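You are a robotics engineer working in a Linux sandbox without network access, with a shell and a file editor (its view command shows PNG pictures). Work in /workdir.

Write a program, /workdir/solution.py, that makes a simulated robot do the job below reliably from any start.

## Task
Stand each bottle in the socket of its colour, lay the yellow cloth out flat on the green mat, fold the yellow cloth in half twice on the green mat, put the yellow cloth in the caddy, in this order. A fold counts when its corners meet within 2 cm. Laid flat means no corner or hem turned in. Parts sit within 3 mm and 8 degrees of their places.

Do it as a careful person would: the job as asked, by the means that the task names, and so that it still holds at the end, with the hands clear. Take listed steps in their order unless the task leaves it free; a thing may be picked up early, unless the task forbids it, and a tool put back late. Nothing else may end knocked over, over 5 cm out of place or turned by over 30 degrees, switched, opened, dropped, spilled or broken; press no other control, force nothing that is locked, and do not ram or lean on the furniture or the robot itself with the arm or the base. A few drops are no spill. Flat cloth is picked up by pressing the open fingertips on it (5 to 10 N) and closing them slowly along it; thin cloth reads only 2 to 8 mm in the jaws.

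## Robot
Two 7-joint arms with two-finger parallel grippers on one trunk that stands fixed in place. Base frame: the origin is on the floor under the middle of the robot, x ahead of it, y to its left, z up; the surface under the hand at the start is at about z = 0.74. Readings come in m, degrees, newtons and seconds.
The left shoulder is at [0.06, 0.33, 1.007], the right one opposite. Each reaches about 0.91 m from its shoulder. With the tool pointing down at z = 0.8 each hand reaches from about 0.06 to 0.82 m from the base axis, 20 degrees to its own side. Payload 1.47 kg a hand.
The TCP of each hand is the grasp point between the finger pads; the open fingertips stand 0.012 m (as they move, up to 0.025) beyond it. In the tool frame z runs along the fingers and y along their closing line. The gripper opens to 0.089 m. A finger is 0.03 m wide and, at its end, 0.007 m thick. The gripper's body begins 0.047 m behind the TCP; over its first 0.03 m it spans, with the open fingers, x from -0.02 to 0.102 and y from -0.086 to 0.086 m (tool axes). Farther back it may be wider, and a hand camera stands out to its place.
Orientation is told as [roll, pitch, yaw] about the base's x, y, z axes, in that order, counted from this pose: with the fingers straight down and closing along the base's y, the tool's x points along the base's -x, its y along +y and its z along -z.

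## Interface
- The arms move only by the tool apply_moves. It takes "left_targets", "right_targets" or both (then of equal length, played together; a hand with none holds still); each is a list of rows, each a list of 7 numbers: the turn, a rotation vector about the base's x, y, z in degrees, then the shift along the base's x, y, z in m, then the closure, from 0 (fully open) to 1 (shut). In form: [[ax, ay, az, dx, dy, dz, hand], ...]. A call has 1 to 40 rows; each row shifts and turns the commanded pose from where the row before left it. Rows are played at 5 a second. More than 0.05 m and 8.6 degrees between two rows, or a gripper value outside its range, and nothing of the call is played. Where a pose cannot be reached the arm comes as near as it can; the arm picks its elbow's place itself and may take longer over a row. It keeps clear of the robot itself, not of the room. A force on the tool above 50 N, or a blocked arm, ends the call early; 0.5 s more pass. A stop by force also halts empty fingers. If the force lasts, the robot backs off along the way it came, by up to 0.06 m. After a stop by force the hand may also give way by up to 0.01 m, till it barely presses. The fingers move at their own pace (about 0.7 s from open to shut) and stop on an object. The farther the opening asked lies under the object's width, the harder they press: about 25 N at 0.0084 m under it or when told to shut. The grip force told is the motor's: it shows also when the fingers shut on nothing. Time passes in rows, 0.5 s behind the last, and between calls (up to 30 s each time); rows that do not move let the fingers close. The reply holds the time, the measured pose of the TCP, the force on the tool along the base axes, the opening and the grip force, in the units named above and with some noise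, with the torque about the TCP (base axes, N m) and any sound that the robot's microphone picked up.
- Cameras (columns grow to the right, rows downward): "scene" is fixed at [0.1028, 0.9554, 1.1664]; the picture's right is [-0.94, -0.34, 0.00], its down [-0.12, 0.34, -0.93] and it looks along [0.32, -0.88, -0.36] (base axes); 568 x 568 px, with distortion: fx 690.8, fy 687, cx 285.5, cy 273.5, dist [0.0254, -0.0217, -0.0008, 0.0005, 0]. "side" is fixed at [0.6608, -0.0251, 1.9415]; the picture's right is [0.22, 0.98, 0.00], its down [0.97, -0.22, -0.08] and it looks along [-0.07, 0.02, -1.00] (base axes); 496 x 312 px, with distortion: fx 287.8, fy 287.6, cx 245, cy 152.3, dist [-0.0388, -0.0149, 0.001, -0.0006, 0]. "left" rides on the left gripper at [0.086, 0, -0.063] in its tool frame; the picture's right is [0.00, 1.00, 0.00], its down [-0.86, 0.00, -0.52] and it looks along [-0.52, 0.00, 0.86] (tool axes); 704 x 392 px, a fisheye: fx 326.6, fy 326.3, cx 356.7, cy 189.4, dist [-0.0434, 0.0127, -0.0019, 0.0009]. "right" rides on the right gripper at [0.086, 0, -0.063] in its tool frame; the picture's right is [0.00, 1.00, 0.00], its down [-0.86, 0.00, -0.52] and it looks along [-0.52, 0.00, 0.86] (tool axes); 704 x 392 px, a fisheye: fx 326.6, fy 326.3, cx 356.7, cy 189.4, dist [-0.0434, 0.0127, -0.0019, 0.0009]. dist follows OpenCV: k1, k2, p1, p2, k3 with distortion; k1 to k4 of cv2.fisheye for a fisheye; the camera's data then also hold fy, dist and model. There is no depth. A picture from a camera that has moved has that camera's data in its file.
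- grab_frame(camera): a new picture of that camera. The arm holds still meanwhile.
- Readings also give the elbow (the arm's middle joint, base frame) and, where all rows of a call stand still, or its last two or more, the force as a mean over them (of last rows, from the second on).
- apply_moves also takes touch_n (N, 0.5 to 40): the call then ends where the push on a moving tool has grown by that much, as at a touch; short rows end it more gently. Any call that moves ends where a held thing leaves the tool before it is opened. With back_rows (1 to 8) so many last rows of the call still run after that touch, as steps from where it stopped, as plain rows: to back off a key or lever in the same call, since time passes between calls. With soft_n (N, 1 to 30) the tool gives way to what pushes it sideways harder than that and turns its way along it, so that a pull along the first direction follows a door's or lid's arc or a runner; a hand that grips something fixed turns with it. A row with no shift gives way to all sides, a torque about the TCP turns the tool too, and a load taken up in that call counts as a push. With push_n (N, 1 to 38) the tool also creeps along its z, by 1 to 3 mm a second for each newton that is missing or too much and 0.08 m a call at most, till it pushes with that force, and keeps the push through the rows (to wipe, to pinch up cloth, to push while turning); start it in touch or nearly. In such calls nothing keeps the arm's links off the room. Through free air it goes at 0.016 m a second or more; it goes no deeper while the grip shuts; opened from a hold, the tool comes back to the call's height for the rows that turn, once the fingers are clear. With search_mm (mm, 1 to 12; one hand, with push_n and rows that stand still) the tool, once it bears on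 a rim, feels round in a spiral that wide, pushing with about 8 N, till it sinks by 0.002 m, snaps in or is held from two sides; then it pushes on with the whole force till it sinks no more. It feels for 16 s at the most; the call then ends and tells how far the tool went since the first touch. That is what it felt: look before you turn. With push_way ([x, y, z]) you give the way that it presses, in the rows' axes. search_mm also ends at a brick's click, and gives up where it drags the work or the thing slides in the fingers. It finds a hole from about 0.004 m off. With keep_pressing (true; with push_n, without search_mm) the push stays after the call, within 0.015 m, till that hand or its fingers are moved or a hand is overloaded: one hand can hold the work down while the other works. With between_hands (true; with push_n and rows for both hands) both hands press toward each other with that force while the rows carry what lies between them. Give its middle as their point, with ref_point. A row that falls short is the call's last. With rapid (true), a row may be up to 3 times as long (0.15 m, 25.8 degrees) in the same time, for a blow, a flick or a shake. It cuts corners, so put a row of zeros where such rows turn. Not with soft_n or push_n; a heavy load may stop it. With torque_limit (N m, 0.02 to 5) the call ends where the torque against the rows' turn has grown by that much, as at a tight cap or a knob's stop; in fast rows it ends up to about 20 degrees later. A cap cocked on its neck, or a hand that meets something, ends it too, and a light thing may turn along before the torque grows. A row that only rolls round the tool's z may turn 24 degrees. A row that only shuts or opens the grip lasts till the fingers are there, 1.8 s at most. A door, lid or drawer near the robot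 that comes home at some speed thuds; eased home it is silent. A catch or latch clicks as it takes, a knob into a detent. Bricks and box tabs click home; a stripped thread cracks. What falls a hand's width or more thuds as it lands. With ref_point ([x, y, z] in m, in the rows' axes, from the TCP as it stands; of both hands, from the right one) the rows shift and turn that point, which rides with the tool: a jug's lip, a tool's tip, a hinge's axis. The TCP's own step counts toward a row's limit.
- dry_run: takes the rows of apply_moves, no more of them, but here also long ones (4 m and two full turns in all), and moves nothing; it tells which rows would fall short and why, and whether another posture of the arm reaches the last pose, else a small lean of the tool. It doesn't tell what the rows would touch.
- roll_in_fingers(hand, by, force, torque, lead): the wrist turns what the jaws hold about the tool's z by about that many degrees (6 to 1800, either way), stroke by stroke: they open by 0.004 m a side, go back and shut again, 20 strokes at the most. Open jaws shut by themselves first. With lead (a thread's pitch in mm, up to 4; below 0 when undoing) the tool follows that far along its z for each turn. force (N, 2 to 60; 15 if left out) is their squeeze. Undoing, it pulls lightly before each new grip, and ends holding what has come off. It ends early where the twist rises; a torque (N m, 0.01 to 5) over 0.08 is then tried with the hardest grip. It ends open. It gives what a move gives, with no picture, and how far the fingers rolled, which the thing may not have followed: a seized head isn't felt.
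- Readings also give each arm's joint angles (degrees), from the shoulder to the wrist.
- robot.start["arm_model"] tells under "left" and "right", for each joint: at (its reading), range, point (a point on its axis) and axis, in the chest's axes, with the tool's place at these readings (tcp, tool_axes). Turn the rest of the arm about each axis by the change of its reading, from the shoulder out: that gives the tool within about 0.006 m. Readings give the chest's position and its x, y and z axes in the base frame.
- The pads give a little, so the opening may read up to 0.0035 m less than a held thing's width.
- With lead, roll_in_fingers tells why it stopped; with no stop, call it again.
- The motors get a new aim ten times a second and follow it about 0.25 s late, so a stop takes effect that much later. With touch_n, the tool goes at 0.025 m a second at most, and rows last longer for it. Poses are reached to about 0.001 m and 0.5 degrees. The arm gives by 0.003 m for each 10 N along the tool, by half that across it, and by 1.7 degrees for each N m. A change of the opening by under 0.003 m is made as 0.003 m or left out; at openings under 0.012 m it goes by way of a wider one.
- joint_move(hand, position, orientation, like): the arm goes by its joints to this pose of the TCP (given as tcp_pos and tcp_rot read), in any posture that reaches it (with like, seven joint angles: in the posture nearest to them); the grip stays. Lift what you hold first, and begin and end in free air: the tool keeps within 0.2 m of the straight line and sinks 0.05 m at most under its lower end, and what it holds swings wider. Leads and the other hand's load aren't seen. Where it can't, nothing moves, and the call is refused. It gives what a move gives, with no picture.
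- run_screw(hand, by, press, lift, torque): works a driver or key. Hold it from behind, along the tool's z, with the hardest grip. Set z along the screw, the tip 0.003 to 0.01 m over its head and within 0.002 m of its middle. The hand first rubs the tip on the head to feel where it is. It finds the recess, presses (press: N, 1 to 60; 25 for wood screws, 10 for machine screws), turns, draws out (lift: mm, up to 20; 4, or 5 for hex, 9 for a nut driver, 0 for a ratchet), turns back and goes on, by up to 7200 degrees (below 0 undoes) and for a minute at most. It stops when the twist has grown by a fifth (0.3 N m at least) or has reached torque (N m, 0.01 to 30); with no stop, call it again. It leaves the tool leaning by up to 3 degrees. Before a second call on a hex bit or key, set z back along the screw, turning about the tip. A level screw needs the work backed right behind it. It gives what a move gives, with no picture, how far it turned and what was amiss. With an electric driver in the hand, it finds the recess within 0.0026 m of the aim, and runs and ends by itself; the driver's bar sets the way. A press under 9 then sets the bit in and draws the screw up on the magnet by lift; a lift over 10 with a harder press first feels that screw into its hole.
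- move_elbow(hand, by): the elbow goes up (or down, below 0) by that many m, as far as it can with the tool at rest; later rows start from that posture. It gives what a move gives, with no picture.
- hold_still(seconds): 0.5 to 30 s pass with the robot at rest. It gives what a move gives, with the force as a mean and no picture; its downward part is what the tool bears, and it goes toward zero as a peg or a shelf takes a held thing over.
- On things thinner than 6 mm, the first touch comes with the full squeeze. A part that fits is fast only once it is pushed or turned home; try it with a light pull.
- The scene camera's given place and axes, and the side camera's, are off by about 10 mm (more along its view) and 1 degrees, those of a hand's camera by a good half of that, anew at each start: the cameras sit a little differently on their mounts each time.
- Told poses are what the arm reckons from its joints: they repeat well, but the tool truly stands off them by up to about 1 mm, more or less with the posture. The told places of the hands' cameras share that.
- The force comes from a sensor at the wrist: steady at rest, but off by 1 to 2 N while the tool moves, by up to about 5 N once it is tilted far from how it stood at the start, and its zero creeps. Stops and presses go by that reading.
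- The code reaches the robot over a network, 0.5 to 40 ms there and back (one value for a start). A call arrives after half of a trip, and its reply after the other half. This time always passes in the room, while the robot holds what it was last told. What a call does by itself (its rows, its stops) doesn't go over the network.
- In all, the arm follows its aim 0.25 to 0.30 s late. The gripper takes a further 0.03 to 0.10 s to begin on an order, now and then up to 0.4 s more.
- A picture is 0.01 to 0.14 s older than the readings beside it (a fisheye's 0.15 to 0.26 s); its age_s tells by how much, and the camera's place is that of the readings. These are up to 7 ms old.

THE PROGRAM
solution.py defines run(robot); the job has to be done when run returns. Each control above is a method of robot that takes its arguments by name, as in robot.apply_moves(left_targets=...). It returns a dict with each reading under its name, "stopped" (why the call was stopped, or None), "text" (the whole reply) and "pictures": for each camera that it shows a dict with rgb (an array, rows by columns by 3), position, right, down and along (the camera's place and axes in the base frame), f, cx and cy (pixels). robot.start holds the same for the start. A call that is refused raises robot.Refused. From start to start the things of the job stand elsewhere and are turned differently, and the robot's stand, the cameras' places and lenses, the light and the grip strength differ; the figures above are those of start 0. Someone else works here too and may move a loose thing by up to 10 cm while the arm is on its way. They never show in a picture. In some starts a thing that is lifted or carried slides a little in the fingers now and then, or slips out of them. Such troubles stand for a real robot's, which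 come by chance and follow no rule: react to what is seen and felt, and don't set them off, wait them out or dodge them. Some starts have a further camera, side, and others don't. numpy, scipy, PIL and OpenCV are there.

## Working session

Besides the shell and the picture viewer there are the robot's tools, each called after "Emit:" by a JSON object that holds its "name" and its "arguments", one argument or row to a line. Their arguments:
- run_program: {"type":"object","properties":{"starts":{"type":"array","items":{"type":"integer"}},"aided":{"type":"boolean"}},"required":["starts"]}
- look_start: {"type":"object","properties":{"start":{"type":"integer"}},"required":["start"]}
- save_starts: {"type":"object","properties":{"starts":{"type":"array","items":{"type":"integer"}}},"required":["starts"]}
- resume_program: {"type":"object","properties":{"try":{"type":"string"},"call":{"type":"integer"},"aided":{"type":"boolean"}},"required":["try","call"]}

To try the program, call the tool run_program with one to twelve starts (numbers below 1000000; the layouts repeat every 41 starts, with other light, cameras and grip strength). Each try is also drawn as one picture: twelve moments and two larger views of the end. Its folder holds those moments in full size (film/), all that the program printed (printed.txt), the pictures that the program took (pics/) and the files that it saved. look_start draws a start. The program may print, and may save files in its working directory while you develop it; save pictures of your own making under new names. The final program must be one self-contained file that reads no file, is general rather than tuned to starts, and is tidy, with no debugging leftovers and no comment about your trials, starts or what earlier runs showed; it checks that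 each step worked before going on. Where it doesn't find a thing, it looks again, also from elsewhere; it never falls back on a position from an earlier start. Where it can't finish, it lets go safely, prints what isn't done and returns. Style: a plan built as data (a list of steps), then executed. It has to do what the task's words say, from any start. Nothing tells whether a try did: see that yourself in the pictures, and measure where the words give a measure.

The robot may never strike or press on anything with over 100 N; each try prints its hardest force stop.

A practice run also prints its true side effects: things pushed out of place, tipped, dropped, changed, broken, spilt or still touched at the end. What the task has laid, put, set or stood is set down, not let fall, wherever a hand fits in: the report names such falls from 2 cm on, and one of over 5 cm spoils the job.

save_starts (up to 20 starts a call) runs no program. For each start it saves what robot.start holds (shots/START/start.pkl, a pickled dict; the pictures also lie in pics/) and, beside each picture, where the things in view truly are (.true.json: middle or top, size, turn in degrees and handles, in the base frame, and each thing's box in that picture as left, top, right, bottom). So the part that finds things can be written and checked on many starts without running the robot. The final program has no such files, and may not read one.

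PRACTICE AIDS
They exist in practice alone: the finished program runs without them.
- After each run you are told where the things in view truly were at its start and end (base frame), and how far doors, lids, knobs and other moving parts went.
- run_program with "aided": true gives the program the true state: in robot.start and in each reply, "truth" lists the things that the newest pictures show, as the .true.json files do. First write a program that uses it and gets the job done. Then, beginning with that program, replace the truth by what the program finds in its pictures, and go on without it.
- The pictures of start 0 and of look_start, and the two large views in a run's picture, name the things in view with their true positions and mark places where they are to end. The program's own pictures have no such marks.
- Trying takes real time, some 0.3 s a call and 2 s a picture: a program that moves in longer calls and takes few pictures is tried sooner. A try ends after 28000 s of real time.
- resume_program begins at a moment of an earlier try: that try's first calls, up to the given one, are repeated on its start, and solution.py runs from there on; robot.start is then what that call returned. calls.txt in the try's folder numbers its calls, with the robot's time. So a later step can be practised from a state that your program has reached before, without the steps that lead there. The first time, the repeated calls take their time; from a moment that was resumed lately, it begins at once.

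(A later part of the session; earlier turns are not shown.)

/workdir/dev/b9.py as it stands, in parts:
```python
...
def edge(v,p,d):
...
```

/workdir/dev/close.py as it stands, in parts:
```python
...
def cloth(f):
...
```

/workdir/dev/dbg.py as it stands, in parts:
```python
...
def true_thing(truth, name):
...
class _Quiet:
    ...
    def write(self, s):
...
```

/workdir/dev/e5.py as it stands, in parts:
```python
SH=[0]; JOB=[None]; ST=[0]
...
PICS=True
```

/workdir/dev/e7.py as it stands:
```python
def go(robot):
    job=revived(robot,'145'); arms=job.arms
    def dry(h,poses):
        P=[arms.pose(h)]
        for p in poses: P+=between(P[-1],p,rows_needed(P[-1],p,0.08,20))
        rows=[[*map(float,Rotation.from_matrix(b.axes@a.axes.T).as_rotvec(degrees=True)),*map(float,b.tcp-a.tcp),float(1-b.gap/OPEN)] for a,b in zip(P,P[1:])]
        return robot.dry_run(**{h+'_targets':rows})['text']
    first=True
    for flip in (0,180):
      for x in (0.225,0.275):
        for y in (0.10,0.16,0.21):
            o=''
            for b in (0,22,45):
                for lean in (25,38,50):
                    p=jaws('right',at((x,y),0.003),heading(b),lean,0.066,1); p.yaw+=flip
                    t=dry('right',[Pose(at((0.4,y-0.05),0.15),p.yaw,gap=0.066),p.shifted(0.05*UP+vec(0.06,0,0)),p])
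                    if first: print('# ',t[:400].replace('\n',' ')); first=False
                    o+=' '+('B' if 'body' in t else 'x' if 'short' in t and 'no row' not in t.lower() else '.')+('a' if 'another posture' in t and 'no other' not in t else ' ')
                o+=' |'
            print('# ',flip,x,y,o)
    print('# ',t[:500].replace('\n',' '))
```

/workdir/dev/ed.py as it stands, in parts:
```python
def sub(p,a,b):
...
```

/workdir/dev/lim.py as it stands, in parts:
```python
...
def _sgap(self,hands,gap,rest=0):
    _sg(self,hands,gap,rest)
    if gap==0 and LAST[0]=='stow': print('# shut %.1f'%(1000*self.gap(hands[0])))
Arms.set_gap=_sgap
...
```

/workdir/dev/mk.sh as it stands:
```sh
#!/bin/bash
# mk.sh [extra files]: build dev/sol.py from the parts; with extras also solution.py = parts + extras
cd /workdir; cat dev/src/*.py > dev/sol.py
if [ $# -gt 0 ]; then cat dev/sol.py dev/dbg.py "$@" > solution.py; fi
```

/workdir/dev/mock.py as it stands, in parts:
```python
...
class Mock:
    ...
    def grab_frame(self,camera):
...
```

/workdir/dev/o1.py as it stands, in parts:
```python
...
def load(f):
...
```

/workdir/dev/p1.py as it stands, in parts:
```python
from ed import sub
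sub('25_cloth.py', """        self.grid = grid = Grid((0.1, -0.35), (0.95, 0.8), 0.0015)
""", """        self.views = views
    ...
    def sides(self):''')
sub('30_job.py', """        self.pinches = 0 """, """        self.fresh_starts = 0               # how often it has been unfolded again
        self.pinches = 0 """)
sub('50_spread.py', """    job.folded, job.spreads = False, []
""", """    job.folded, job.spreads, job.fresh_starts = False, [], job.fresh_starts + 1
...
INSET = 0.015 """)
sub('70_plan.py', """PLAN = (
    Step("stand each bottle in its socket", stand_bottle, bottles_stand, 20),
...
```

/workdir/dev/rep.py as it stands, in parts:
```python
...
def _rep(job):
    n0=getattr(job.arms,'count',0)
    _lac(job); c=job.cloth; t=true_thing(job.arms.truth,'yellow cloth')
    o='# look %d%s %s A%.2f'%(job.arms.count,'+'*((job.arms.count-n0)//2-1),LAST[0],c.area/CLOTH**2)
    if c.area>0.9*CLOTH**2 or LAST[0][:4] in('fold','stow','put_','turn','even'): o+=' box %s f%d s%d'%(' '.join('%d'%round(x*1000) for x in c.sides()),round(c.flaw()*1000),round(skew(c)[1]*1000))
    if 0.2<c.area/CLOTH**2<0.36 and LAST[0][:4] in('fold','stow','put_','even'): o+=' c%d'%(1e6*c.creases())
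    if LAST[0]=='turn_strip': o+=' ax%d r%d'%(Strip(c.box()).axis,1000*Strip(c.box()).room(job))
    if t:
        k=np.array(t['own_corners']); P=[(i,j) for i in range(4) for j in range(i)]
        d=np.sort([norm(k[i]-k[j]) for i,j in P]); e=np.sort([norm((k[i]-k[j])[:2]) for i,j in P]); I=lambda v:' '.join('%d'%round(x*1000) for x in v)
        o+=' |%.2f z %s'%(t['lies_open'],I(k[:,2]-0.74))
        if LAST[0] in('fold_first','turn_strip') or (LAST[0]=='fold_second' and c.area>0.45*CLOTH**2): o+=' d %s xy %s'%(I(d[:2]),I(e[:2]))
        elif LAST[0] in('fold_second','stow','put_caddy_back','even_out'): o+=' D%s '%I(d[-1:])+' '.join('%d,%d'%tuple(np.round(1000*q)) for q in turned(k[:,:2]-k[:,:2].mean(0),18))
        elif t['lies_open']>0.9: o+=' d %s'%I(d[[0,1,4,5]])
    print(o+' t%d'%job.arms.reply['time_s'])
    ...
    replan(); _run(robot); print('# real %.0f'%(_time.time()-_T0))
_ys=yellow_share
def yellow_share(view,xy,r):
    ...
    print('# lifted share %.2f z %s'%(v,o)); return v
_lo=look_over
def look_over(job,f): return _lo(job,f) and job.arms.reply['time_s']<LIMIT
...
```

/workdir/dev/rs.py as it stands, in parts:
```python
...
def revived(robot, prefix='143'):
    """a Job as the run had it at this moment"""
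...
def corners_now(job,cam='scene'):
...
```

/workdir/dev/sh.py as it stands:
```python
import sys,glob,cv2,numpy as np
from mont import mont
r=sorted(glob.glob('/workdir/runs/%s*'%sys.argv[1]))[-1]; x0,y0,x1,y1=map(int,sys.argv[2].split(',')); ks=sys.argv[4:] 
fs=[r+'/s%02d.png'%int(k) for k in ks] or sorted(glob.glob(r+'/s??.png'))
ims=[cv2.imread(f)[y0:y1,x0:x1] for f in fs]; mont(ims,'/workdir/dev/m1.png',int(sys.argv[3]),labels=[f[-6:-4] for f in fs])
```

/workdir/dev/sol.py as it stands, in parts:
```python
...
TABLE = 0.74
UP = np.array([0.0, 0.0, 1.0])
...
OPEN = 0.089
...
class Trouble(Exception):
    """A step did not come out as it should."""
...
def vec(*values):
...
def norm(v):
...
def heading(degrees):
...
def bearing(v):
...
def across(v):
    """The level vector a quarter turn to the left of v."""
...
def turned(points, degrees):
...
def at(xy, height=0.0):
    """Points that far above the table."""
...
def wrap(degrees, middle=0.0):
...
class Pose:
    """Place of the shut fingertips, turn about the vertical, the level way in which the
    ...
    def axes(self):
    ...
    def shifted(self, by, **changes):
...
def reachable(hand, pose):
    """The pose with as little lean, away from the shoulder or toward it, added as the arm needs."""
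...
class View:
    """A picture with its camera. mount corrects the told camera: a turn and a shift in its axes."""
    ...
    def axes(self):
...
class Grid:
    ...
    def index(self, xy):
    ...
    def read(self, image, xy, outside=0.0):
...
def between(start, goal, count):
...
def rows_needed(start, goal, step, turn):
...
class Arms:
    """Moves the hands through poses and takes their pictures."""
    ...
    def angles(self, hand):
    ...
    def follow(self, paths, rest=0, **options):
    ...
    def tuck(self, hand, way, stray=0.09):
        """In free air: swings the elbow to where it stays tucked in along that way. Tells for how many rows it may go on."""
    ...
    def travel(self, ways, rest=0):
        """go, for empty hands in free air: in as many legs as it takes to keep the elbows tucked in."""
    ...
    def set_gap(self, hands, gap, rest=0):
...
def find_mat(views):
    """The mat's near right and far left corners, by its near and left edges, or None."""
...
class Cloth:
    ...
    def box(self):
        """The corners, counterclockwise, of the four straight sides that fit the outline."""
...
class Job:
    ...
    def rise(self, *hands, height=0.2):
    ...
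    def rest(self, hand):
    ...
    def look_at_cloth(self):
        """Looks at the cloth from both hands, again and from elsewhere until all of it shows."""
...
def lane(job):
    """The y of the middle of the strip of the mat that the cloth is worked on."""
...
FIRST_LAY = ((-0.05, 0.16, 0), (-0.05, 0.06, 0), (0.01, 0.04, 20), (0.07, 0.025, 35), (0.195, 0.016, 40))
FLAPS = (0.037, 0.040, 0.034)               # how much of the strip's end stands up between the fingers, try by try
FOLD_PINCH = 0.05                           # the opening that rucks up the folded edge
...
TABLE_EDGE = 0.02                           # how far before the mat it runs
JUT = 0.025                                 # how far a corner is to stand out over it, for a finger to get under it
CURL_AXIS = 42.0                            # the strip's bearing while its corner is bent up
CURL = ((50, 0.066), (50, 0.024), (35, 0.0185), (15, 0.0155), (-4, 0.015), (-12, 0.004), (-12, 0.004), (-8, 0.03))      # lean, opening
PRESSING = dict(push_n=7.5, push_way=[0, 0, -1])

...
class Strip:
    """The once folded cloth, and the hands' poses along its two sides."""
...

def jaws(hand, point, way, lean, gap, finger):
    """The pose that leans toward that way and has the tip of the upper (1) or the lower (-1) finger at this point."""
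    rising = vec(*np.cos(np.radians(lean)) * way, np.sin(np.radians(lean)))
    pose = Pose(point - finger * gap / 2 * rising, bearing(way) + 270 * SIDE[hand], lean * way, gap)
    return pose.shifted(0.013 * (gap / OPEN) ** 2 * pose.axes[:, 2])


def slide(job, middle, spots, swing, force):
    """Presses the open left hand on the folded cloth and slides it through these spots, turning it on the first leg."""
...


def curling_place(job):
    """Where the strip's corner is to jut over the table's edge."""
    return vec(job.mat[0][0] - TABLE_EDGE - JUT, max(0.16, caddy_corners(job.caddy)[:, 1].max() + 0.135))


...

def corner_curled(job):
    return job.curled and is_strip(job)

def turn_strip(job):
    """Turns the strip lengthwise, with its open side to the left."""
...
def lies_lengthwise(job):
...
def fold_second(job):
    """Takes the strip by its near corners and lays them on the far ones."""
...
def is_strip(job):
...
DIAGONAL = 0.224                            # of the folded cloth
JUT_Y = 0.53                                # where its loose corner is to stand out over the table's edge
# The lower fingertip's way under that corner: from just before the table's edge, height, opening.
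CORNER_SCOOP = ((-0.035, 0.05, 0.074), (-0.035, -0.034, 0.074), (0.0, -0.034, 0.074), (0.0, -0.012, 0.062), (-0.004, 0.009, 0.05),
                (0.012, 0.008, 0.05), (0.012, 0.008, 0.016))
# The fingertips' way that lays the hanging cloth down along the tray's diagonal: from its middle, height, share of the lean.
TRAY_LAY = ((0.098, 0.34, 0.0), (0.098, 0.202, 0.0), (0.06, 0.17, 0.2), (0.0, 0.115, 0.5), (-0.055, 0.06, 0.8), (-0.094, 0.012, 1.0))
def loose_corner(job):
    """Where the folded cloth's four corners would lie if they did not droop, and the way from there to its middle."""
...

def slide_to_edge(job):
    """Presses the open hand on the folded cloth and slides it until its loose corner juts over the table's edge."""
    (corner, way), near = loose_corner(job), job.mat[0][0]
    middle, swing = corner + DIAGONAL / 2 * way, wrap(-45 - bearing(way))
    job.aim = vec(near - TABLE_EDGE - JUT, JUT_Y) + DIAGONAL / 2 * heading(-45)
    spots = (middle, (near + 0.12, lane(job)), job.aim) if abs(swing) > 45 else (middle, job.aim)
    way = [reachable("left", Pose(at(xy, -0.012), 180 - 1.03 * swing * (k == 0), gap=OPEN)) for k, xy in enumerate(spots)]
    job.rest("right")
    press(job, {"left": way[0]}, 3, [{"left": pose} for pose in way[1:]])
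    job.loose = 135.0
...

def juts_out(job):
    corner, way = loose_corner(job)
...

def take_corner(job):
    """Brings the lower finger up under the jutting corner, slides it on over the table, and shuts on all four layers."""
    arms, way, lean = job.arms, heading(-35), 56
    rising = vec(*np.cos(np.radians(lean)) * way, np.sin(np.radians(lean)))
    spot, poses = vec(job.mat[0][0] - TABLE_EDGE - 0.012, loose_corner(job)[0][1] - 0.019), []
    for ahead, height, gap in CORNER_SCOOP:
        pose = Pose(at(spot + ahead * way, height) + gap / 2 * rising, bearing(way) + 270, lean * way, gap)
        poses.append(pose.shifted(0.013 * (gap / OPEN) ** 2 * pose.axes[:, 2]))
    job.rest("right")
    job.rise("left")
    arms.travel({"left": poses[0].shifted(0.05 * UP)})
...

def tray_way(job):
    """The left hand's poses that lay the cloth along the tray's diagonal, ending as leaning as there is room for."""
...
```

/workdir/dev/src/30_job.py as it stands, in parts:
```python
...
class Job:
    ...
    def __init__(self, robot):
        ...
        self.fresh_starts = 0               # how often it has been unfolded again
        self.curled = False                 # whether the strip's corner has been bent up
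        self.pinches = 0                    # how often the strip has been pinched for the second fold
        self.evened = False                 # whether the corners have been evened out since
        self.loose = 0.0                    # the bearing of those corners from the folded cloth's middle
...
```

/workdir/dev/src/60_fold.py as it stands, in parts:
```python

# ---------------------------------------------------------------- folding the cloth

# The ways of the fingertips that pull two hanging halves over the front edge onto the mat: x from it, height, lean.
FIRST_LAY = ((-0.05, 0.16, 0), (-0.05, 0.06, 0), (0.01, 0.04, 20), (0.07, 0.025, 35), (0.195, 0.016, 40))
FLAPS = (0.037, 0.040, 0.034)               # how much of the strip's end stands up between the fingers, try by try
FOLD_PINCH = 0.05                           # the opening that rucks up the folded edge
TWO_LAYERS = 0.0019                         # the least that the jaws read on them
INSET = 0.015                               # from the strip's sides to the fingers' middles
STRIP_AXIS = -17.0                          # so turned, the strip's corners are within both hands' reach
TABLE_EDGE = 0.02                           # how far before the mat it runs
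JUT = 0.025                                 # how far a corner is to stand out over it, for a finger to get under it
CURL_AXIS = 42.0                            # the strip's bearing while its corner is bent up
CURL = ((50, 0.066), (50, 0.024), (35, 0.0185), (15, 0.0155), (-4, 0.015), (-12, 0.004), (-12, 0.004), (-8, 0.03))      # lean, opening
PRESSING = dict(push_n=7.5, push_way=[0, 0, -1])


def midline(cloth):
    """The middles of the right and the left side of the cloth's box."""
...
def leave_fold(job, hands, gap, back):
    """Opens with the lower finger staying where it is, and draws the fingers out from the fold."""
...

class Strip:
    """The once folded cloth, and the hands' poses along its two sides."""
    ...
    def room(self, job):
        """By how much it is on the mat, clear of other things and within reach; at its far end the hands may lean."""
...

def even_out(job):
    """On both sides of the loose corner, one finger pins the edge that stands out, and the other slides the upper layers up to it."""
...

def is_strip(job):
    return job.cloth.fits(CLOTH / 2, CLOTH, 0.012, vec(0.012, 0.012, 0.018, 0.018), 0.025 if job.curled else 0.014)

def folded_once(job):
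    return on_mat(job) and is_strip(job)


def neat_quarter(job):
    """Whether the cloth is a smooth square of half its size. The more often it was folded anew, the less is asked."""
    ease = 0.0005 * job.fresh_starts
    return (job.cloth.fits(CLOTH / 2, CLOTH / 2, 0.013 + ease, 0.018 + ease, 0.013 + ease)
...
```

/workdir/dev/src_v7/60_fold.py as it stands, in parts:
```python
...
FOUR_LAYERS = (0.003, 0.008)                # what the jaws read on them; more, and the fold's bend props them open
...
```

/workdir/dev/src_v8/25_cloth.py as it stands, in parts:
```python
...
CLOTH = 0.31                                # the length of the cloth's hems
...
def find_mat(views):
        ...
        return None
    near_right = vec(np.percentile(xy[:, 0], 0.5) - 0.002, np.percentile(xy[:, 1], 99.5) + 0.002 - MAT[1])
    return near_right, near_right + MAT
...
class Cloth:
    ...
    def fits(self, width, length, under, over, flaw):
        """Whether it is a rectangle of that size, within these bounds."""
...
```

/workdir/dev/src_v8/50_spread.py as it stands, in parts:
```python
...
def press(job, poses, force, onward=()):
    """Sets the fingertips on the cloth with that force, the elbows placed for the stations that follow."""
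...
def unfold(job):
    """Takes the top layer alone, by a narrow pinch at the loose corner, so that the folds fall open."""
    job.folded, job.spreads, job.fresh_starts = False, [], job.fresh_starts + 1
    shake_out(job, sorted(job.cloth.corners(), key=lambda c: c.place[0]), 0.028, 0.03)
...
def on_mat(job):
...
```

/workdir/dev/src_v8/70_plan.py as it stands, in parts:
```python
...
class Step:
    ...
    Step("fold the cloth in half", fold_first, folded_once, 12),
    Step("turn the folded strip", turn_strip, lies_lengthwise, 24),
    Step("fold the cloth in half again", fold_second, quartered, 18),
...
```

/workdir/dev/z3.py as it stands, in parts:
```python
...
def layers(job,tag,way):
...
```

Emit:
{"name": "resume_program", "arguments": {
  "try": "145_start158",
  "call": 331,
  "aided": true
}}

```text
start 158: the program ran to its end; ended at 588 s after 108 calls; force stops 0; side effects: none; picture: runs/154_start158/film.png
truly, at the start (base frame, m): bike wash bottle middle [0.368, -0.117, 0.803], turned -110.0 degrees; wet lube bottle middle [0.36, -0.039, 0.799], turned -97.0 degrees; chain cleaner bottle middle [0.37, 0.035, 0.798], turned -84.0 degrees; dry lube bottle middle [0.472, 0.037, 0.799], turned -70.0 degrees; frame polish bottle middle [0.465, -0.035, 0.794], turned -70.0 degrees; tyre sealant bottle middle [0.474, -0.115, 0.801], turned -70.0 degrees; yellow cloth middle [0.516, 0.353, 0.758], its own corners [[0.553, 0.235, 0.741], [0.516, 0.354, 0.741], [0.395, 0.453, 0.741], [0.624, 0.364, 0.741]], 32% lying open; green mat top [0.56, 0.125, 0.74], turned -90.0 degrees; caddy top [0.425, -0.041, 0.744], turned -90.0 degrees; folded red jersey middle [0.455, -0.375, 0.771], turned -89.0 degrees; folded red jersey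 middle [0.465, -0.371, 0.75], turned -91.0 degrees; care caddy middle [0.46, -0.075, 0.755], turned -90.0 degrees
truly, at the end (base frame, m): bike wash bottle middle [0.57, 0.043, 0.803], turned -110.0 degrees; wet lube bottle middle [0.57, -0.032, 0.799], turned -97.0 degrees; chain cleaner bottle middle [0.57, -0.11, 0.798], turned -84.0 degrees; dry lube bottle middle [0.57, -0.194, 0.799], turned -70.0 degrees; frame polish bottle middle [0.476, -0.194, 0.794], turned -70.0 degrees; tyre sealant bottle middle [0.376, -0.195, 0.801], turned -70.0 degrees; yellow cloth middle [0.422, 0.31, 0.742], its own corners [[0.35, 0.153, 0.743], [0.35, 0.466, 0.744], [0.348, 0.465, 0.743], [0.35, 0.151, 0.741]], 51% lying open; green mat top [0.56, 0.125, 0.74], turned -90.0 degrees; caddy top [0.425, -0.041, 0.744], turned -90.0 degrees; new bearing middle [0.588, 0.613, 0.762], turned -90.0 degrees; care caddy middle [0.46, -0.075, 0.755], turned -90.0 degrees; scrap tin middle [0.675, 0.575, 0.754], turned -90.0 degrees
#  every row is in reach
#  0 0.225 0.1  .  B  B  | .  B  B  | .  B  B  |
#  0 0.225 0.16  Ba B  B  | .  B  B  | .  B  B  |
#  0 0.225 0.21  x  B  B  | .  B  B  | .  B  B  |
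#  0 0.275 0.1  .  B  B  | .  .  B  | .  .  .  |
#  0 0.275 0.16  .  B  B  | .  Ba B  | .  .  .  |
#  0 0.275 0.21  .  B  B  | .  .  B  | .  .  .  |
#  180 0.225 0.1  .  B  B  | .  B  B  | .  B  B  |
#  180 0.225 0.16  .  B  B  | .  B  B  | .  B  B  |
#  180 0.225 0.21  x  x  B  | .  B  B  | .  B  B  |
#  180 0.275 0.1  .  .  B  | .  .  B  | .  .  .  |
#  180 0.275 0.16  .  .  B  | .  .  B  | .  .  .  |
#  180 0.275 0.21  .  B  B  | .  .  B  | .  .  .  |
#  every row is in reach
```

```bash
cd /workdir; cat > dev/k3.py <<'EOF'
import json,glob,collections,numpy as np
out=collections.Counter()
for s in range(41):
    T={}
    for f in glob.glob('shots/%d/pics/*.true.json'%s)+glob.glob('runs/*_start%d/pics/*.true.json'%s)[:0]:
        d=json.load(open(f)); d=d.get('things',d) if isinstance(d,dict) else d
        for t in d: T[t['name']]=t
    if 'green mat' not in T: continue
    m=T['green mat']; c=m.get('top') or m.get('middle'); n=c[0]-0.27; L=c[1]+0.375
    for k,t in T.items():
        p=t.get('middle') or t.get('top')
        if p and p[1]>L-0.02 and p[0]<n+0.42 and k!='yellow cloth': out[(k,round(p[0]-n,2),round(p[1]-L,2),str(t.get('size')))]+=1
    out[('mat',round(n,2),round(L,2),'')]+=1
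for k in sorted(out): print(k,out[k])
EOF
python3 dev/k3.py | cut -c1-120 | head -50
cd dev; sed -i "s/for flip in (0,180)/for flip in (0,)/; s/for x in (0.225,0.275)/for x in (0.225,0.275,0.325)/; s/(0.10,0.16,0.21)/(0.44,0.47,0.50,0.53)/; s/(0,22,45)/(-15,-25,-35)/; s/(25,38,50)/(38,44,50)/; s/jaws('right'/jaws('left'/; s/dry('right',\[Pose(at((0.4,y-0.05),0.15)/dry('left',[Pose(at((0.36,0.55),0.15)/; s/vec(0.06,0,0)/vec(0.03,0.02,0)/" e7.py; ./mk.sh dev/rep.py dev/rs.py dev/e7.py
```

```text
('mat', 0.24, 0.4, '') 1
('mat', 0.24, 0.45, '') 1
('mat', 0.24, 0.5, '') 3
('mat', 0.29, 0.4, '') 1
('mat', 0.29, 0.45, '') 1
('mat', 0.29, 0.5, '') 25
('mat', 0.34, 0.4, '') 1
('mat', 0.34, 0.5, '') 8
```

Emit:
{"name": "resume_program", "arguments": {
  "try": "145_start158",
  "call": 331,
  "aided": true
}}

```text
start 158: the program ran to its end; ended at 587 s after 108 calls; force stops 0; side effects: none; picture: runs/155_start158/film.png
truly, at the start (base frame, m): bike wash bottle middle [0.368, -0.117, 0.803], turned -110.0 degrees; wet lube bottle middle [0.36, -0.039, 0.799], turned -97.0 degrees; chain cleaner bottle middle [0.37, 0.035, 0.798], turned -84.0 degrees; dry lube bottle middle [0.472, 0.037, 0.799], turned -70.0 degrees; frame polish bottle middle [0.465, -0.035, 0.794], turned -70.0 degrees; tyre sealant bottle middle [0.474, -0.115, 0.801], turned -70.0 degrees; yellow cloth middle [0.516, 0.353, 0.758], its own corners [[0.553, 0.235, 0.741], [0.516, 0.354, 0.741], [0.395, 0.453, 0.741], [0.624, 0.364, 0.741]], 32% lying open; green mat top [0.56, 0.125, 0.74], turned -90.0 degrees; caddy top [0.425, -0.041, 0.744], turned -90.0 degrees; folded red jersey middle [0.455, -0.375, 0.771], turned -89.0 degrees; folded red jersey middle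 [0.465, -0.371, 0.75], turned -91.0 degrees; care caddy middle [0.46, -0.075, 0.755], turned -90.0 degrees
truly, at the end (base frame, m): bike wash bottle middle [0.57, 0.043, 0.803], turned -110.0 degrees; wet lube bottle middle [0.57, -0.032, 0.799], turned -97.0 degrees; chain cleaner bottle middle [0.57, -0.11, 0.798], turned -84.0 degrees; dry lube bottle middle [0.57, -0.194, 0.799], turned -70.0 degrees; frame polish bottle middle [0.476, -0.194, 0.794], turned -70.0 degrees; tyre sealant bottle middle [0.376, -0.195, 0.801], turned -70.0 degrees; yellow cloth middle [0.422, 0.31, 0.742], its own corners [[0.35, 0.153, 0.743], [0.35, 0.466, 0.744], [0.348, 0.465, 0.743], [0.35, 0.151, 0.741]], 51% lying open; green mat top [0.56, 0.125, 0.74], turned -90.0 degrees; caddy top [0.425, -0.041, 0.744], turned -90.0 degrees; new bearing middle [0.588, 0.613, 0.762], turned -90.0 degrees; care caddy middle [0.46, -0.075, 0.755], turned -90.0 degrees; scrap tin middle [0.675, 0.575, 0.754], turned -90.0 degrees
#  left hand would fall short: row 8 (row 8: the arm would meet the robot's body; short by 0.039 m and 0.0 degrees; no clear posture reaches the last pose from here; it does with the tool turned by [8.0, 29.0, 0.0] degrees about the base axes)
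#  0 0.225 0.44  B  B  B  | B  B  B  | .  .  .  |
#  0 0.225 0.47  .  .  .  | .  .  .  | .  .  .  |
#  0 0.225 0.5  .  .  .  | .  .  .  | .  .  .  |
#  0 0.225 0.53  .  .  .  | .  .  .  | .  .  .  |
#  0 0.275 0.44  .  .  B  | .  .  .  | .  .  .  |
#  0 0.275 0.47  .  .  .  | .  .  .  | .  .  .  |
#  0 0.275 0.5  .  .  .  | .  .  .  | .  .  .  |
#  0 0.275 0.53  .  .  .  | .  .  .  | .  .  .  |
#  0 0.325 0.44  .  .  .  | .  .  .  | .  .  .  |
#  0 0.325 0.47  .  .  .  | .  .  .  | .  .  .  |
#  0 0.325 0.5  .  .  .  | .  .  .  | .  .  .  |
#  0 0.325 0.53  .  .  .  | .  .  .  | .  .  .  |
#  every row is in reach
```

```bash
cd /workdir/dev; python3 - <<'EOF'
s=open('src/60_fold.py').read()
a=s.index('def curling_place'); b=s.index('def corner_curled')
s=s[:a]+'''def table_edge(job):
    return job.mat[0][0] - TABLE_EDGE


def scoop(job, corner, way):
    """Brings the left hand's lower finger up under a corner that juts over the table's edge. Tells where its tip is."""
    arms, x = job.arms, table_edge(job) - 0.012
    spot = corner + way * (x - corner[0]) / way[0] - 0.006 * across(way)
    spot[0] = x
    poses = [jaws(at(spot + ahead * way, height), way, SCOOP_LEAN, gap, -1) for ahead, height, gap in SCOOP]
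    job.rest("right")
    job.rise("left")
    arms.travel({"left": poses[0].shifted(0.05 * UP)})
    arms.tuck("left", poses)
    arms.go({"left": poses[0]})
    arms.go({"left": poses[1:3]}, step=0.006, touch_n=6)
    arms.go({"left": poses[3:]}, step=0.006)
    return spot


def curling_place(job):
    return vec(table_edge(job) - JUT, CURL_Y)


def present_corner(job):
    """Slides the strip until the open corner that is to be taken juts over the table's edge."""
    strip = Strip(job.cloth.box())
    swing = CURL_AXIS - strip.axis
    goal = curling_place(job) + turned(strip.middle - strip.near["left"], swing)
    slide(job, strip.middle, [goal + (0.06, -0.04), goal] if abs(swing) > 30 else [goal], swing, 4)


def corner_presented(job):
    strip = Strip(job.cloth.box())
    return is_strip(job) and (job.curled or abs(strip.axis - CURL_AXIS) < 8
                              and (abs(strip.near["left"] - curling_place(job)) < (0.005, 0.02)).all())


def curl_corner(job):
    """Bends the jutting corner of both layers up, so that it stays off the mat and a finger can get under it later."""
    arms, way = job.arms, heading(CURL_AXIS - 22)
    hinge = at(scoop(job, Strip(job.cloth.box()).near["left"], way) + 0.016 * way, 0.003)
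    arms.go({"left": [jaws(hinge + height * UP, way, lean, gap, 1) for height, lean, gap in CURL]}, step=0.002, turn=5)
    arms.go({"left": reachable("left", arms.pose("left").shifted(0.05 * UP))}, step=0.015)
    job.curled = True


'''+s[b:]
a=s.index('def jaws'); b=s.index('def slide(job')
s=s[:a]+'''def jaws(point, way, lean, gap, finger):
    """The left hand's pose that leans toward that way, with the tip of its upper (1) or lower (-1) finger at this point."""
    rising = vec(*np.cos(np.radians(lean)) * way, np.sin(np.radians(lean)))
    pose = Pose(point - finger * gap / 2 * rising, bearing(way) + 270, lean * way, gap)
    return pose.shifted(0.013 * (gap / OPEN) ** 2 * pose.axes[:, 2])


'''+s[b:]
a=s.index('JUT = 0.025'); b=s.index('PRESSING =')
s=s[:a]+'''JUT = 0.027                                 # how far a corner is to stand out over it, for a finger to get under it
SCOOP_LEAN = 56.0
# The lower fingertip's way up under that corner: from just before the table's edge, height, opening.
SCOOP = ((-0.035, 0.05, 0.074), (-0.035, -0.038, 0.074), (0.0, -0.038, 0.074), (0.0, -0.012, 0.062), (-0.002, 0.006, 0.04))
CURL_AXIS, CURL_Y = -6.0, 0.49              # how and where the strip lies while its corner is bent up
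# The upper fingertip's way that bends it: height, lean, opening.
CURL = ((0.015, 35, 0.02), (0.004, 12, 0.016), (0.0, -4, 0.014), (0.0, -14, 0.002), (0.001, -16, 0.002), (0.002, -8, 0.03))
'''+s[b:]
s=s.replace("FLAPS = (0.037, 0.040, 0.034)","FLAPS = (0.040, 0.043, 0.037)")
open('src/60_fold.py','w').write(s)
s=open('src/65_stow.py').read()
a=s.index('def take_corner'); b=s.index('def tray_way')
s=s[:a]+'''def take_corner(job):
    """Scoops up the jutting corner, slides the lower finger on over the table, and shuts on all four layers."""
    arms, way = job.arms, heading(-35)
    spot = scoop(job, loose_corner(job)[0], way)
    arms.go({"left": [jaws(at(spot + ahead * way, 0.008), way, SCOOP_LEAN, gap, -1)
                      for ahead, gap in ((0.0, 0.04), (0.012, 0.04), (0.012, 0.016))]}, step=0.006)
    arms.set_gap(["left"], 0.0)


'''+s[b:]
a=s.index("# The lower fingertip's way under that corner"); b=s.index("# The fingertips' way that lays the hanging")
s=s[:a]+s[b:]
a=s.index('def slide_to_edge'); b=s.index('def juts_out')
s=s[:a]+'''def slide_to_edge(job):
    """Slides the folded cloth until its loose corner juts over the table's edge."""
    corner, way = loose_corner(job)
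    swing, goal = wrap(-45 - bearing(way)), vec(table_edge(job) - JUT, JUT_Y) + DIAGONAL / 2 * heading(-45)
    slide(job, corner + DIAGONAL / 2 * way, [vec(job.mat[0][0] + 0.12, lane(job)), goal] if abs(swing) > 45 else [goal], swing, 3)
    job.loose = 135.0


'''+s[b:]
s=s.replace("job.mat[0][0] - TABLE_EDGE - JUT","table_edge(job) - JUT")
open('src/65_stow.py','w').write(s)
EOF
cat > e6.py <<'EOF'
exec(open('/workdir/dev/e5.py').read())
def zs(job,tag,cam=None):
    if cam:
        r=job.arms.robot.grab_frame(camera=cam); SH[0]+=1; cv2.imwrite('s%02d.png'%SH[0],r['pictures'][cam]['rgb'][...,::-1])
    k=corners_now(job); p=job.arms.pose('left')
    if k is not None: print('# ',SH[0],tag,*['%d,%d,%d'%tuple(np.round(1000*(c-at((0,0))))) for c in k[np.argsort(k[:,0])[:2]]],job.arms.reply['left_force'],job.arms.angles('left').round())
_g2=Arms.go
def _g3(self,ways,**o):
    if o.get('step')==0.002 and PICS:
        zs(J[0],'scooped','left')
        for p in ways['left']: _g2(self,{'left':p},**o); zs(J[0],'l%d g%d'%(norm(p.lean),1000*p.gap),'left')
    else: _g2(self,ways,**o)
Arms.go=_g3; J=[0]
def go(robot):
    job=revived(robot,'145'); J[0]=job; print('# mat',job.mat[0],curling_place(job))
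    for _ in range(3):
        present_corner(job); LAST[0]='fold_first'; job.look_at_cloth(); s=Strip(job.cloth.box()); print('# at',s.near['left'],s.axis); zs(job,'presented')
        if corner_presented(job): break
    curl_corner(job); zs(job,'curled'); job.look_at_cloth()
    turn_strip(job); LAST[0]='turn_strip'; job.look_at_cloth()
    if not lies_lengthwise(job): turn_strip(job); job.look_at_cloth()
    ST[0]=Strip(job.cloth.box()); JOB[0]=job
    fold_second(job); JOB[0]=None; LAST[0]='fold_second'; job.look_at_cloth()
EOF
./mk.sh dev/rep.py dev/rs.py dev/e6.py; cat > k4.py <<'EOF'
import pickle,glob,numpy as np
from sol import *
for r in sorted(glob.glob('/workdir/runs/145_start*')):
    fs=sorted(glob.glob(r+'/v*.pkl')); ds=[pickle.load(open(f,'rb')) for f in fs[:2]]; m={}
    for f in fs[8:24]: d=pickle.load(open(f,'rb')); m[d['hand']]=d['mount']
    print(r[-3:],find_mat([View(d['picture'],m.get(d['hand'],np.zeros(6)),d['gains']) for d in ds])[0].round(4),end='; ')
EOF
python3 k4.py
```

```text
156 [ 0.293 -0.252]; 157 [ 0.341 -0.354]; 158 [ 0.293 -0.252]; 159 [ 0.293 -0.255]; 160 [ 0.293 -0.252]; 161 [ 0.341 -0.246]; 162 [ 0.341 -0.252]; 163 [ 0.293 -0.252]; 164 [ 0.344 -0.252]; 165 [ 0.293 -0.252]; 166 [ 0.29  -0.258]; 167 [ 0.2444 -0.252 ]; 
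```

Emit:
{"name": "resume_program", "arguments": {
  "try": "145_start158",
  "call": 331,
  "aided": true
}}

```text
start 158: the program ran to its end; ended at 760 s after 119 calls; force stops 0; side effects: none; picture: runs/156_start158/film.png
truly, at the start (base frame, m): bike wash bottle middle [0.368, -0.117, 0.803], turned -110.0 degrees; wet lube bottle middle [0.36, -0.039, 0.799], turned -97.0 degrees; chain cleaner bottle middle [0.37, 0.035, 0.798], turned -84.0 degrees; dry lube bottle middle [0.472, 0.037, 0.799], turned -70.0 degrees; frame polish bottle middle [0.465, -0.035, 0.794], turned -70.0 degrees; tyre sealant bottle middle [0.474, -0.115, 0.801], turned -70.0 degrees; yellow cloth middle [0.516, 0.353, 0.758], its own corners [[0.553, 0.235, 0.741], [0.516, 0.354, 0.741], [0.395, 0.453, 0.741], [0.624, 0.364, 0.741]], 32% lying open; green mat top [0.56, 0.125, 0.74], turned -90.0 degrees; caddy top [0.425, -0.041, 0.744], turned -90.0 degrees; folded red jersey middle [0.455, -0.375, 0.771], turned -89.0 degrees; folded red jersey middle [0.465, -0.371, 0.75], turned -91.0 degrees; care caddy middle [0.46, -0.075, 0.755], turned -90.0 degrees
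truly, at the end (base frame, m): bike wash bottle middle [0.57, 0.043, 0.803], turned -110.0 degrees; wet lube bottle middle [0.57, -0.032, 0.799], turned -97.0 degrees; chain cleaner bottle middle [0.57, -0.11, 0.798], turned -84.0 degrees; dry lube bottle middle [0.57, -0.194, 0.799], turned -70.0 degrees; frame polish bottle middle [0.476, -0.194, 0.794], turned -70.0 degrees; tyre sealant bottle middle [0.376, -0.195, 0.801], turned -70.0 degrees; yellow cloth middle [0.546, 0.31, 0.744], its own corners [[0.638, 0.357, 0.749], [0.637, 0.359, 0.744], [0.636, 0.36, 0.743], [0.617, 0.351, 0.76]], 27% lying open; green mat top [0.56, 0.125, 0.74], turned -90.0 degrees; caddy top [0.425, -0.041, 0.744], turned -90.0 degrees; new bearing middle [0.588, 0.613, 0.762], turned -90.0 degrees; scrap tin middle [0.675, 0.575, 0.754], turned -90.0 degrees; care caddy middle [0.46, -0.075, 0.755], turned -90.0 degrees; short black stem middle [0.78, 0.623, 0.778], turned 0.0 degrees; red junior jersey middle [0.773, 0.349, 0.772], its own corners (two of the hem, then the upper outer ends) [[0.694, 0.345, 0.741], [0.766, 0.353, 0.741], [0.822, 0.251, 0.741], [0.718, 0.426, 0.741]], the middle of its top edge [0.857, 0.327, 0.745], 21% lying open
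# mat [ 0.293 -0.252] [0.246 0.49 ]
# look 2 fold_first A0.50 box 159 165 274 324 f15 s38 |0.50 z -3 5 4 -12 d 2 10 xy 1 5 t607
# at [0.2491 0.4979] -8.453727630006398
#  0 presented 255,495,-3 259,492,-12 [-0.4, 0.0, -1.3] [ 34. -60. -49. 129. -41.  76.  -2.]
# look 4 fold_first A0.50 box 159 164 274 324 f15 s35 |0.50 z -3 5 3 -12 d 3 11 xy 2 6 t628
# at [0.2481 0.4946] -7.619499581677218
#  0 presented 255,493,-3 259,489,-12 [-0.5, -0.2, -1.1] [ 36. -58. -51. 128. -40.  74.  -2.]
# look 6 fold_first A0.50 box 160 163 275 323 f14 s33 |0.50 z -3 5 3 -12 d 2 10 xy 1 5 t647
# at [0.2488 0.4924] -6.928342003980987
#  0 presented 254,491,-3 258,488,-12 [-0.7, 0.0, -1.0] [ 36. -58. -50. 128. -41.  75.  -2.]
#  1 scooped 254,489,15 254,488,13 [-1.2, 0.4, -2.7] [  18.  -22. -102.  166.   49.   42.  -66.]
#  2 l35 g20 257,486,21 257,484,18 [-0.8, 0.0, -2.0] [ -8. -20. -55. 173.  47.  26. -44.]
#  3 l12 g16 259,484,22 259,481,17 [-0.8, 0.0, -0.8] [-26. -17. -15. 176.  22.  18.   0.]
#  4 l4 g14 266,481,17 270,484,19 [-0.6, -0.4, 0.7] [-41. -13.   8. 170.  -3.  25.  32.]
#  5 l14 g2 279,475,17 282,480,17 [-1.0, 0.2, 3.2] [-44.  -8.  18. 164. -17.  33.  51.]
#  6 l16 g2 278,474,16 282,480,17 [0.0, 0.2, 3.4] [-44.  -7.  19. 163. -18.  35.  53.]
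#  7 l8 g30 261,486,1 267,487,12 [-0.3, -0.2, 2.6] [-43. -13.  12. 169. -10.  28.  39.]
#  7 curled 255,487,-1 256,489,7 [-1.0, 0.1, 0.2] [-40. -25.  10. 167.  -4.  42.  34.]
# look 8 fold_first A0.50 box 159 166 271 329 f14 s42 |0.50 z 7 5 4 -1 d 2 8 xy 2 2 t688
# look 10 turn_strip A0.53 box 158 159 317 317 f7 s0 ax-16 r4 |0.52 z 11 4 3 3 d 2 9 xy 1 3 t714
# pinched 3.6 from 56
# lifted share 0.00 z 75 63
# pinched 3.2 from 56
#  8 laid g3.2 2.9 279,11,35 308,6,6 306,5,5 277,19,19
# look 13 fold_second A0.27 box 157 158 161 161 f6 s0 c26 |0.27 z 9 4 3 20 D27 6,2 4,4 3,4 -12,-10 t759
```

```bash
cd /workdir/dev; python3 sh.py 156_start158 130,120,580,392 4
```

```text
(no output)
```

View /workdir/dev/m1.png

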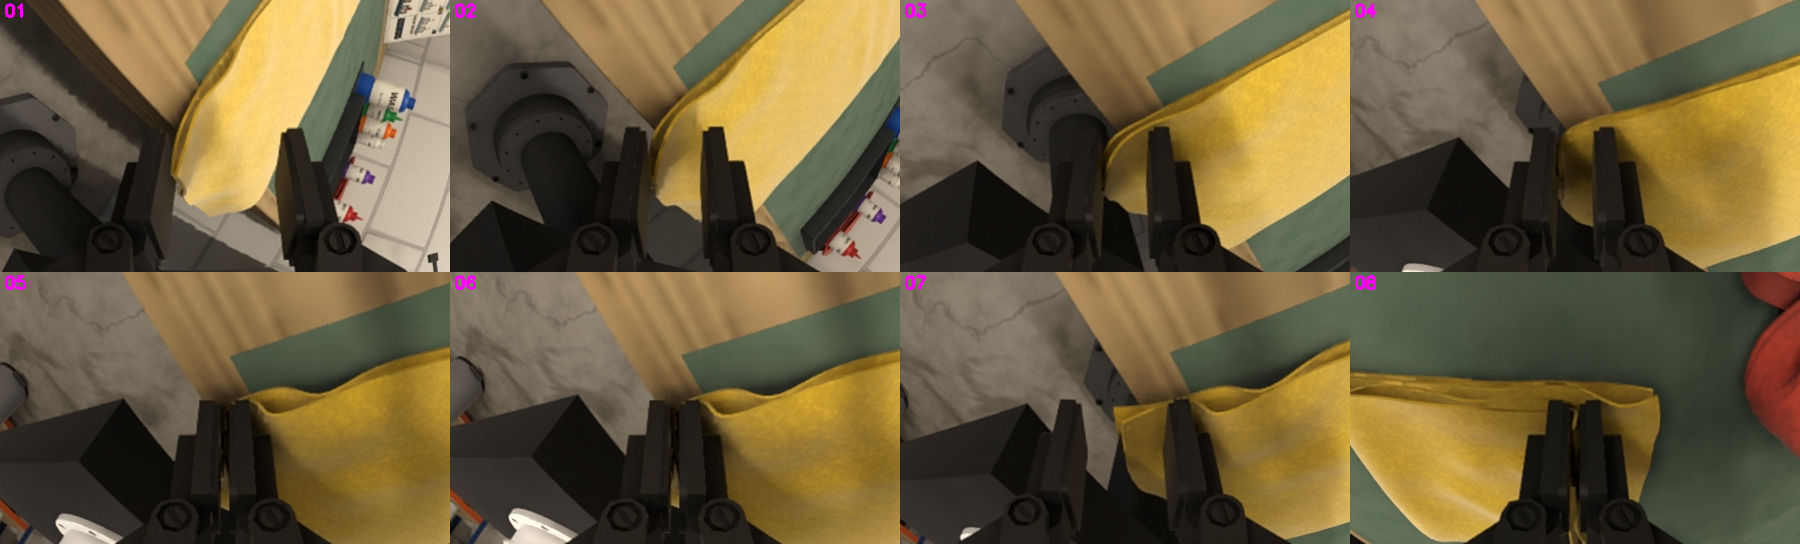

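```bash
cd /workdir/dev; cp -r src src_v9; python3 - <<'EOF'
s=open('src/60_fold.py').read()
head='''

# ---------------------------------------------------------------- folding the cloth

# The ways of the fingertips that pull two hanging halves over the front edge onto the mat: x from it, height, lean.
FIRST_LAY = ((-0.05, 0.16, 0), (-0.05, 0.06, 0), (0.01, 0.04, 20), (0.07, 0.025, 35), (0.195, 0.016, 40))
TABLE_EDGE = 0.02                           # how far before the mat it runs
JUT = 0.027                                 # how far the cloth is to stand out over it, for a finger to get under
SCOOP_LEAN = 56.0
# The lower fingertip's way up under it: from just before the table's edge, height, opening.
SCOOP = ((-0.04, 0.05, 0.074), (-0.04, -0.04, 0.074), (0.0, -0.04, 0.074), (0.0, -0.012, 0.062), (-0.002, 0.008, 0.04))
STRIP_AXIS, STRIP_Y = -20.0, 0.465          # how the once folded cloth lies, and where its end is taken
INSET, FLAP = 0.06, 0.028                   # from its open side and from its end to the fingertips
TWO_LAYERS = 0.0019                         # the least that the jaws read on them


'''
keep=s[s.index('def midline'):s.index('class Strip')]
mid='''def table_edge(job):
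    return job.mat[0][0] - TABLE_EDGE


def slide(job, middle, spots, swing, force):
    """Presses the open left hand on the folded cloth and slides it through these spots, turning it on the first leg."""
    yaws = 180 + 0.515 * swing * vec(-1, *[1] * len(spots))
    way = [reachable("left", Pose(at(xy, -0.012), yaw, gap=OPEN)) for xy, yaw in zip((middle, *spots), yaws)]
    job.aim = spots[-1]
    job.rest("right")
    press(job, {"left": way[0]}, force, [{"left": pose} for pose in way[1:]])
    path = [pose for a, b in zip(way, way[1:]) for pose in between(a, b, rows_needed(a, b, 0.008, 4.5))]
    job.arms.follow({"left": [way[0], *path]}, push_n=force, push_way=[0, 0, -1])


def lower_tip(point, way, gap):
    """The left hand's pose that leans toward that way, with the tip of its lower finger at this point."""
    rising = vec(*np.cos(np.radians(SCOOP_LEAN)) * way, np.sin(np.radians(SCOOP_LEAN)))
    pose = Pose(point + gap / 2 * rising, bearing(way) + 270, SCOOP_LEAN * way, gap)
    return pose.shifted(0.013 * (gap / OPEN) ** 2 * pose.axes[:, 2])


def scoop(job, xy, way, least):
    """Brings the left hand's lower finger up under the cloth that juts over the table's edge, slides it on to xy, and shuts."""
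    arms = job.arms
    spot = xy + way * (table_edge(job) - 0.004 - 0.015 * abs(way[1]) - xy[0]) / way[0]
    poses = [lower_tip(at(spot + ahead * way, height), way, gap) for ahead, height, gap in SCOOP]
    job.rest("right")
    job.rise("left")
    arms.travel({"left": poses[0].shifted(0.05 * UP)})
    arms.tuck("left", poses)
    arms.go({"left": poses[0]})
    arms.go({"left": poses[1:3]}, step=0.006, touch_n=6)
    arms.go({"left": poses[3:] + [lower_tip(at(xy, 0.008), way, gap) for gap in (0.04, 0.016)]}, step=0.006)
    arms.set_gap(["left"], 0.0)
    if arms.gap("left") < least:
        arms.set_gap(["left"], 0.03)
        arms.go({"left": [lower_tip(at(spot - 0.04 * way, height), way, 0.03) for height in (0.008, 0.06)]}, step=0.01)
        raise Trouble("the fingers did not get all layers")


class Strip:
    """The once folded cloth. Its near end, which may droop, is found by its length from the far one."""

    def __init__(self, box, length):
        sides = box - np.roll(box, 1, axis=0)
        self.axis = (bearing(max(sides, key=norm)) + 60) % 180 - 60
        self.way = heading(self.axis)
        side = across(self.way)
        far_left, near_left = np.roll(box, -np.argmax(box @ (side + self.way)), axis=0)[:2]
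        self.length = length or norm(far_left - near_left)
        self.middle = far_left - self.length / 2 * self.way - CLOTH / 4 * side
        self.end = far_left - self.length * self.way - INSET * side


def strip_place(job):
    return vec(table_edge(job) - JUT, STRIP_Y)


def present_strip(job):
    """Turns the strip lengthwise, with its open side to the left, and slides its near end over the table's edge."""
    strip = Strip(job.cloth.box(), job.strip_length)
    job.strip_length, swing = strip.length, STRIP_AXIS - strip.axis
    goal = strip_place(job) + turned(strip.middle - strip.end, swing)
    slide(job, strip.middle, [goal + 0.07 * heading(STRIP_AXIS), goal] if abs(swing) > 30 else [goal], swing, 4)


def strip_juts_out(job):
    strip = Strip(job.cloth.box(), job.strip_length)
    return folded_once(job) and abs(strip.axis - STRIP_AXIS) < 6 and (abs(strip.end - strip_place(job)) < (0.006, 0.015)).all()


def fold_second(job):
    """Takes the strip's near end by its faces and lays it on the far one."""
    strip = Strip(job.cloth.box(), job.strip_length)
    hinge, radius, stations = strip.end + strip.length / 2 * strip.way, strip.length / 2 - FLAP, []
    for angle, lean in ((165, 52), (140, 40), (115, 22), (90, 0), (60, -22), (35, -34), (15, -40), (0, -40)):
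        along, height = radius * heading(angle) * (0.48 + 0.5 / abs(heading(angle)).sum() if angle else 1)
        stations.append({"left": Pose(at(hinge + along * strip.way, 0.012 + height), strip.axis + 270, lean * strip.way)})
    scoop(job, strip.end + FLAP * strip.way, strip.way, TWO_LAYERS)
    job.aim, job.evened, job.loose = strip.middle + CLOTH / 4 * strip.way, False, strip.axis + 45
    carry(job, stations, step=0.012, turn=5)
    leave_fold(job, ["left"], 0.024, 0.035)


'''
tail=s[s.index('def even_out'):]
a=tail.index('def is_strip'); b=tail.index('def neat_quarter')
tail=tail[:a]+'''def folded_once(job):
    if job.strip_length:
        return job.cloth.whole and 0.42 < job.cloth.area / CLOTH ** 2 < 0.58 and abs(job.cloth.sides()[0] - CLOTH / 2) < 0.015
    return on_mat(job) and job.cloth.fits(CLOTH / 2, CLOTH, 0.012, vec(0.012, 0.012, 0.018, 0.018), 0.014)


'''+tail[b:]
open('src/60_fold.py','w').write(head+keep+mid+tail)
from ed import sub
sub('30_job.py','''        self.curled = False                 # whether the strip's corner has been bent up
        self.pinches = 0                    # how often the strip has been pinched for the second fold
''','''        self.strip_length = None            # of the once folded cloth, from when it is slid to the table's edge
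''')
sub('25_cloth.py','np.percentile(xy[:, 0], 0.5) - 0.002','np.percentile(xy[:, 0], 0.5) - 0.0045')
s=open('src/65_stow.py').read()
a=s.index('def take_corner'); b=s.index('def tray_way')
s=s[:a]+s[b:]
s=s.replace("    take_corner(job)\n","    scoop(job, corner + 0.028 * heading(-35) - 0.006 * heading(55), heading(-35), FOUR_LAYERS)\n")
s=s.replace("# The fingertips' way that lays the hanging","FOUR_LAYERS = 0.0035                        # the least that the jaws read on them\n# The fingertips' way that lays the hanging")
open('src/65_stow.py','w').write(s)
sub('70_plan.py','''    Step("turn the folded strip", turn_strip, lies_lengthwise, 24),''','''    Step("slide the strip's end over the table's edge", present_strip, strip_juts_out, 24),''')
sub('50_spread.py','job.folded, job.spreads, job.fresh_starts = False, [], job.fresh_starts + 1','job.folded, job.strip_length, job.spreads, job.fresh_starts = False, None, [], job.fresh_starts + 1')
r=open('rep.py').read()
r=r.replace("""    if LAST[0]=='turn_strip': o+=' ax%d r%d'%(Strip(c.box()).axis,1000*Strip(c.box()).room(job))""","""    if LAST[0]=='present_strip': S=Strip(c.box(),job.strip_length); o+=' ax%d r%d'%(S.axis,1000*(S.end-strip_place(job))[0])""")
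r=r.replace("'turn_strip')","'present_strip')").replace("in('fold','stow','put_','turn','even')","in('fold','stow','put_','pres','even','slid')").replace("in('fold_second','stow','put_caddy_back','even_out')","in('fold_second','stow','put_caddy_back','even_out','slide_to_edge')")
a=r.index('_ys=yellow_share'); b=r.index('_lo=look_over'); r=r[:a]+r[b:]
r=r.replace("if gap==0 and LAST[0]=='stow'","if gap==0 and LAST[0] in('stow','fold_second')")
open('rep.py','w').write(r)
EOF
cat > e6.py <<'EOF'
SH=[0]; J=[0]; ST=[0]
def zs(job,tag,cam='scene'):
    r=job.arms.robot.grab_frame(camera=cam); SH[0]+=1; cv2.imwrite('s%02d.png'%SH[0],r['pictures'][cam]['rgb'][...,::-1])
    c=true_thing(r.get('truth'),'yellow cloth')
    if c: print('# ',SH[0],tag,'g%.1f'%(1000*job.arms.gap('left')),*['%d,%d,%d'%(*np.round(1000*turned(k[:2]-ST[0].end,-ST[0].axis)),round(1000*(k[2]-TABLE))) for k in np.array(c['own_corners'])],job.arms.reply['left_force'],job.arms.angles('left').round())
_carry=carry
def carry(job,st,**o):
    zs(job,'held')
    for part in (st[:2],st[2:4],st[4:6],st[6:]): _carry(job,part,**o); zs(job,'way')
def go(robot):
    job=revived(robot,'145'); J[0]=job
    for _ in range(3):
        present_strip(job); LAST[0]='present_strip'; job.look_at_cloth()
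        if strip_juts_out(job): break
    ST[0]=Strip(job.cloth.box(),job.strip_length); print('# L',job.strip_length); zs(job,'presented')
    fold_second(job); zs(job,'left'); LAST[0]='fold_second'; job.look_at_cloth(); zs(job,'end')
EOF
./mk.sh dev/rep.py dev/rs.py dev/e6.py
```

```text
(no output)
```

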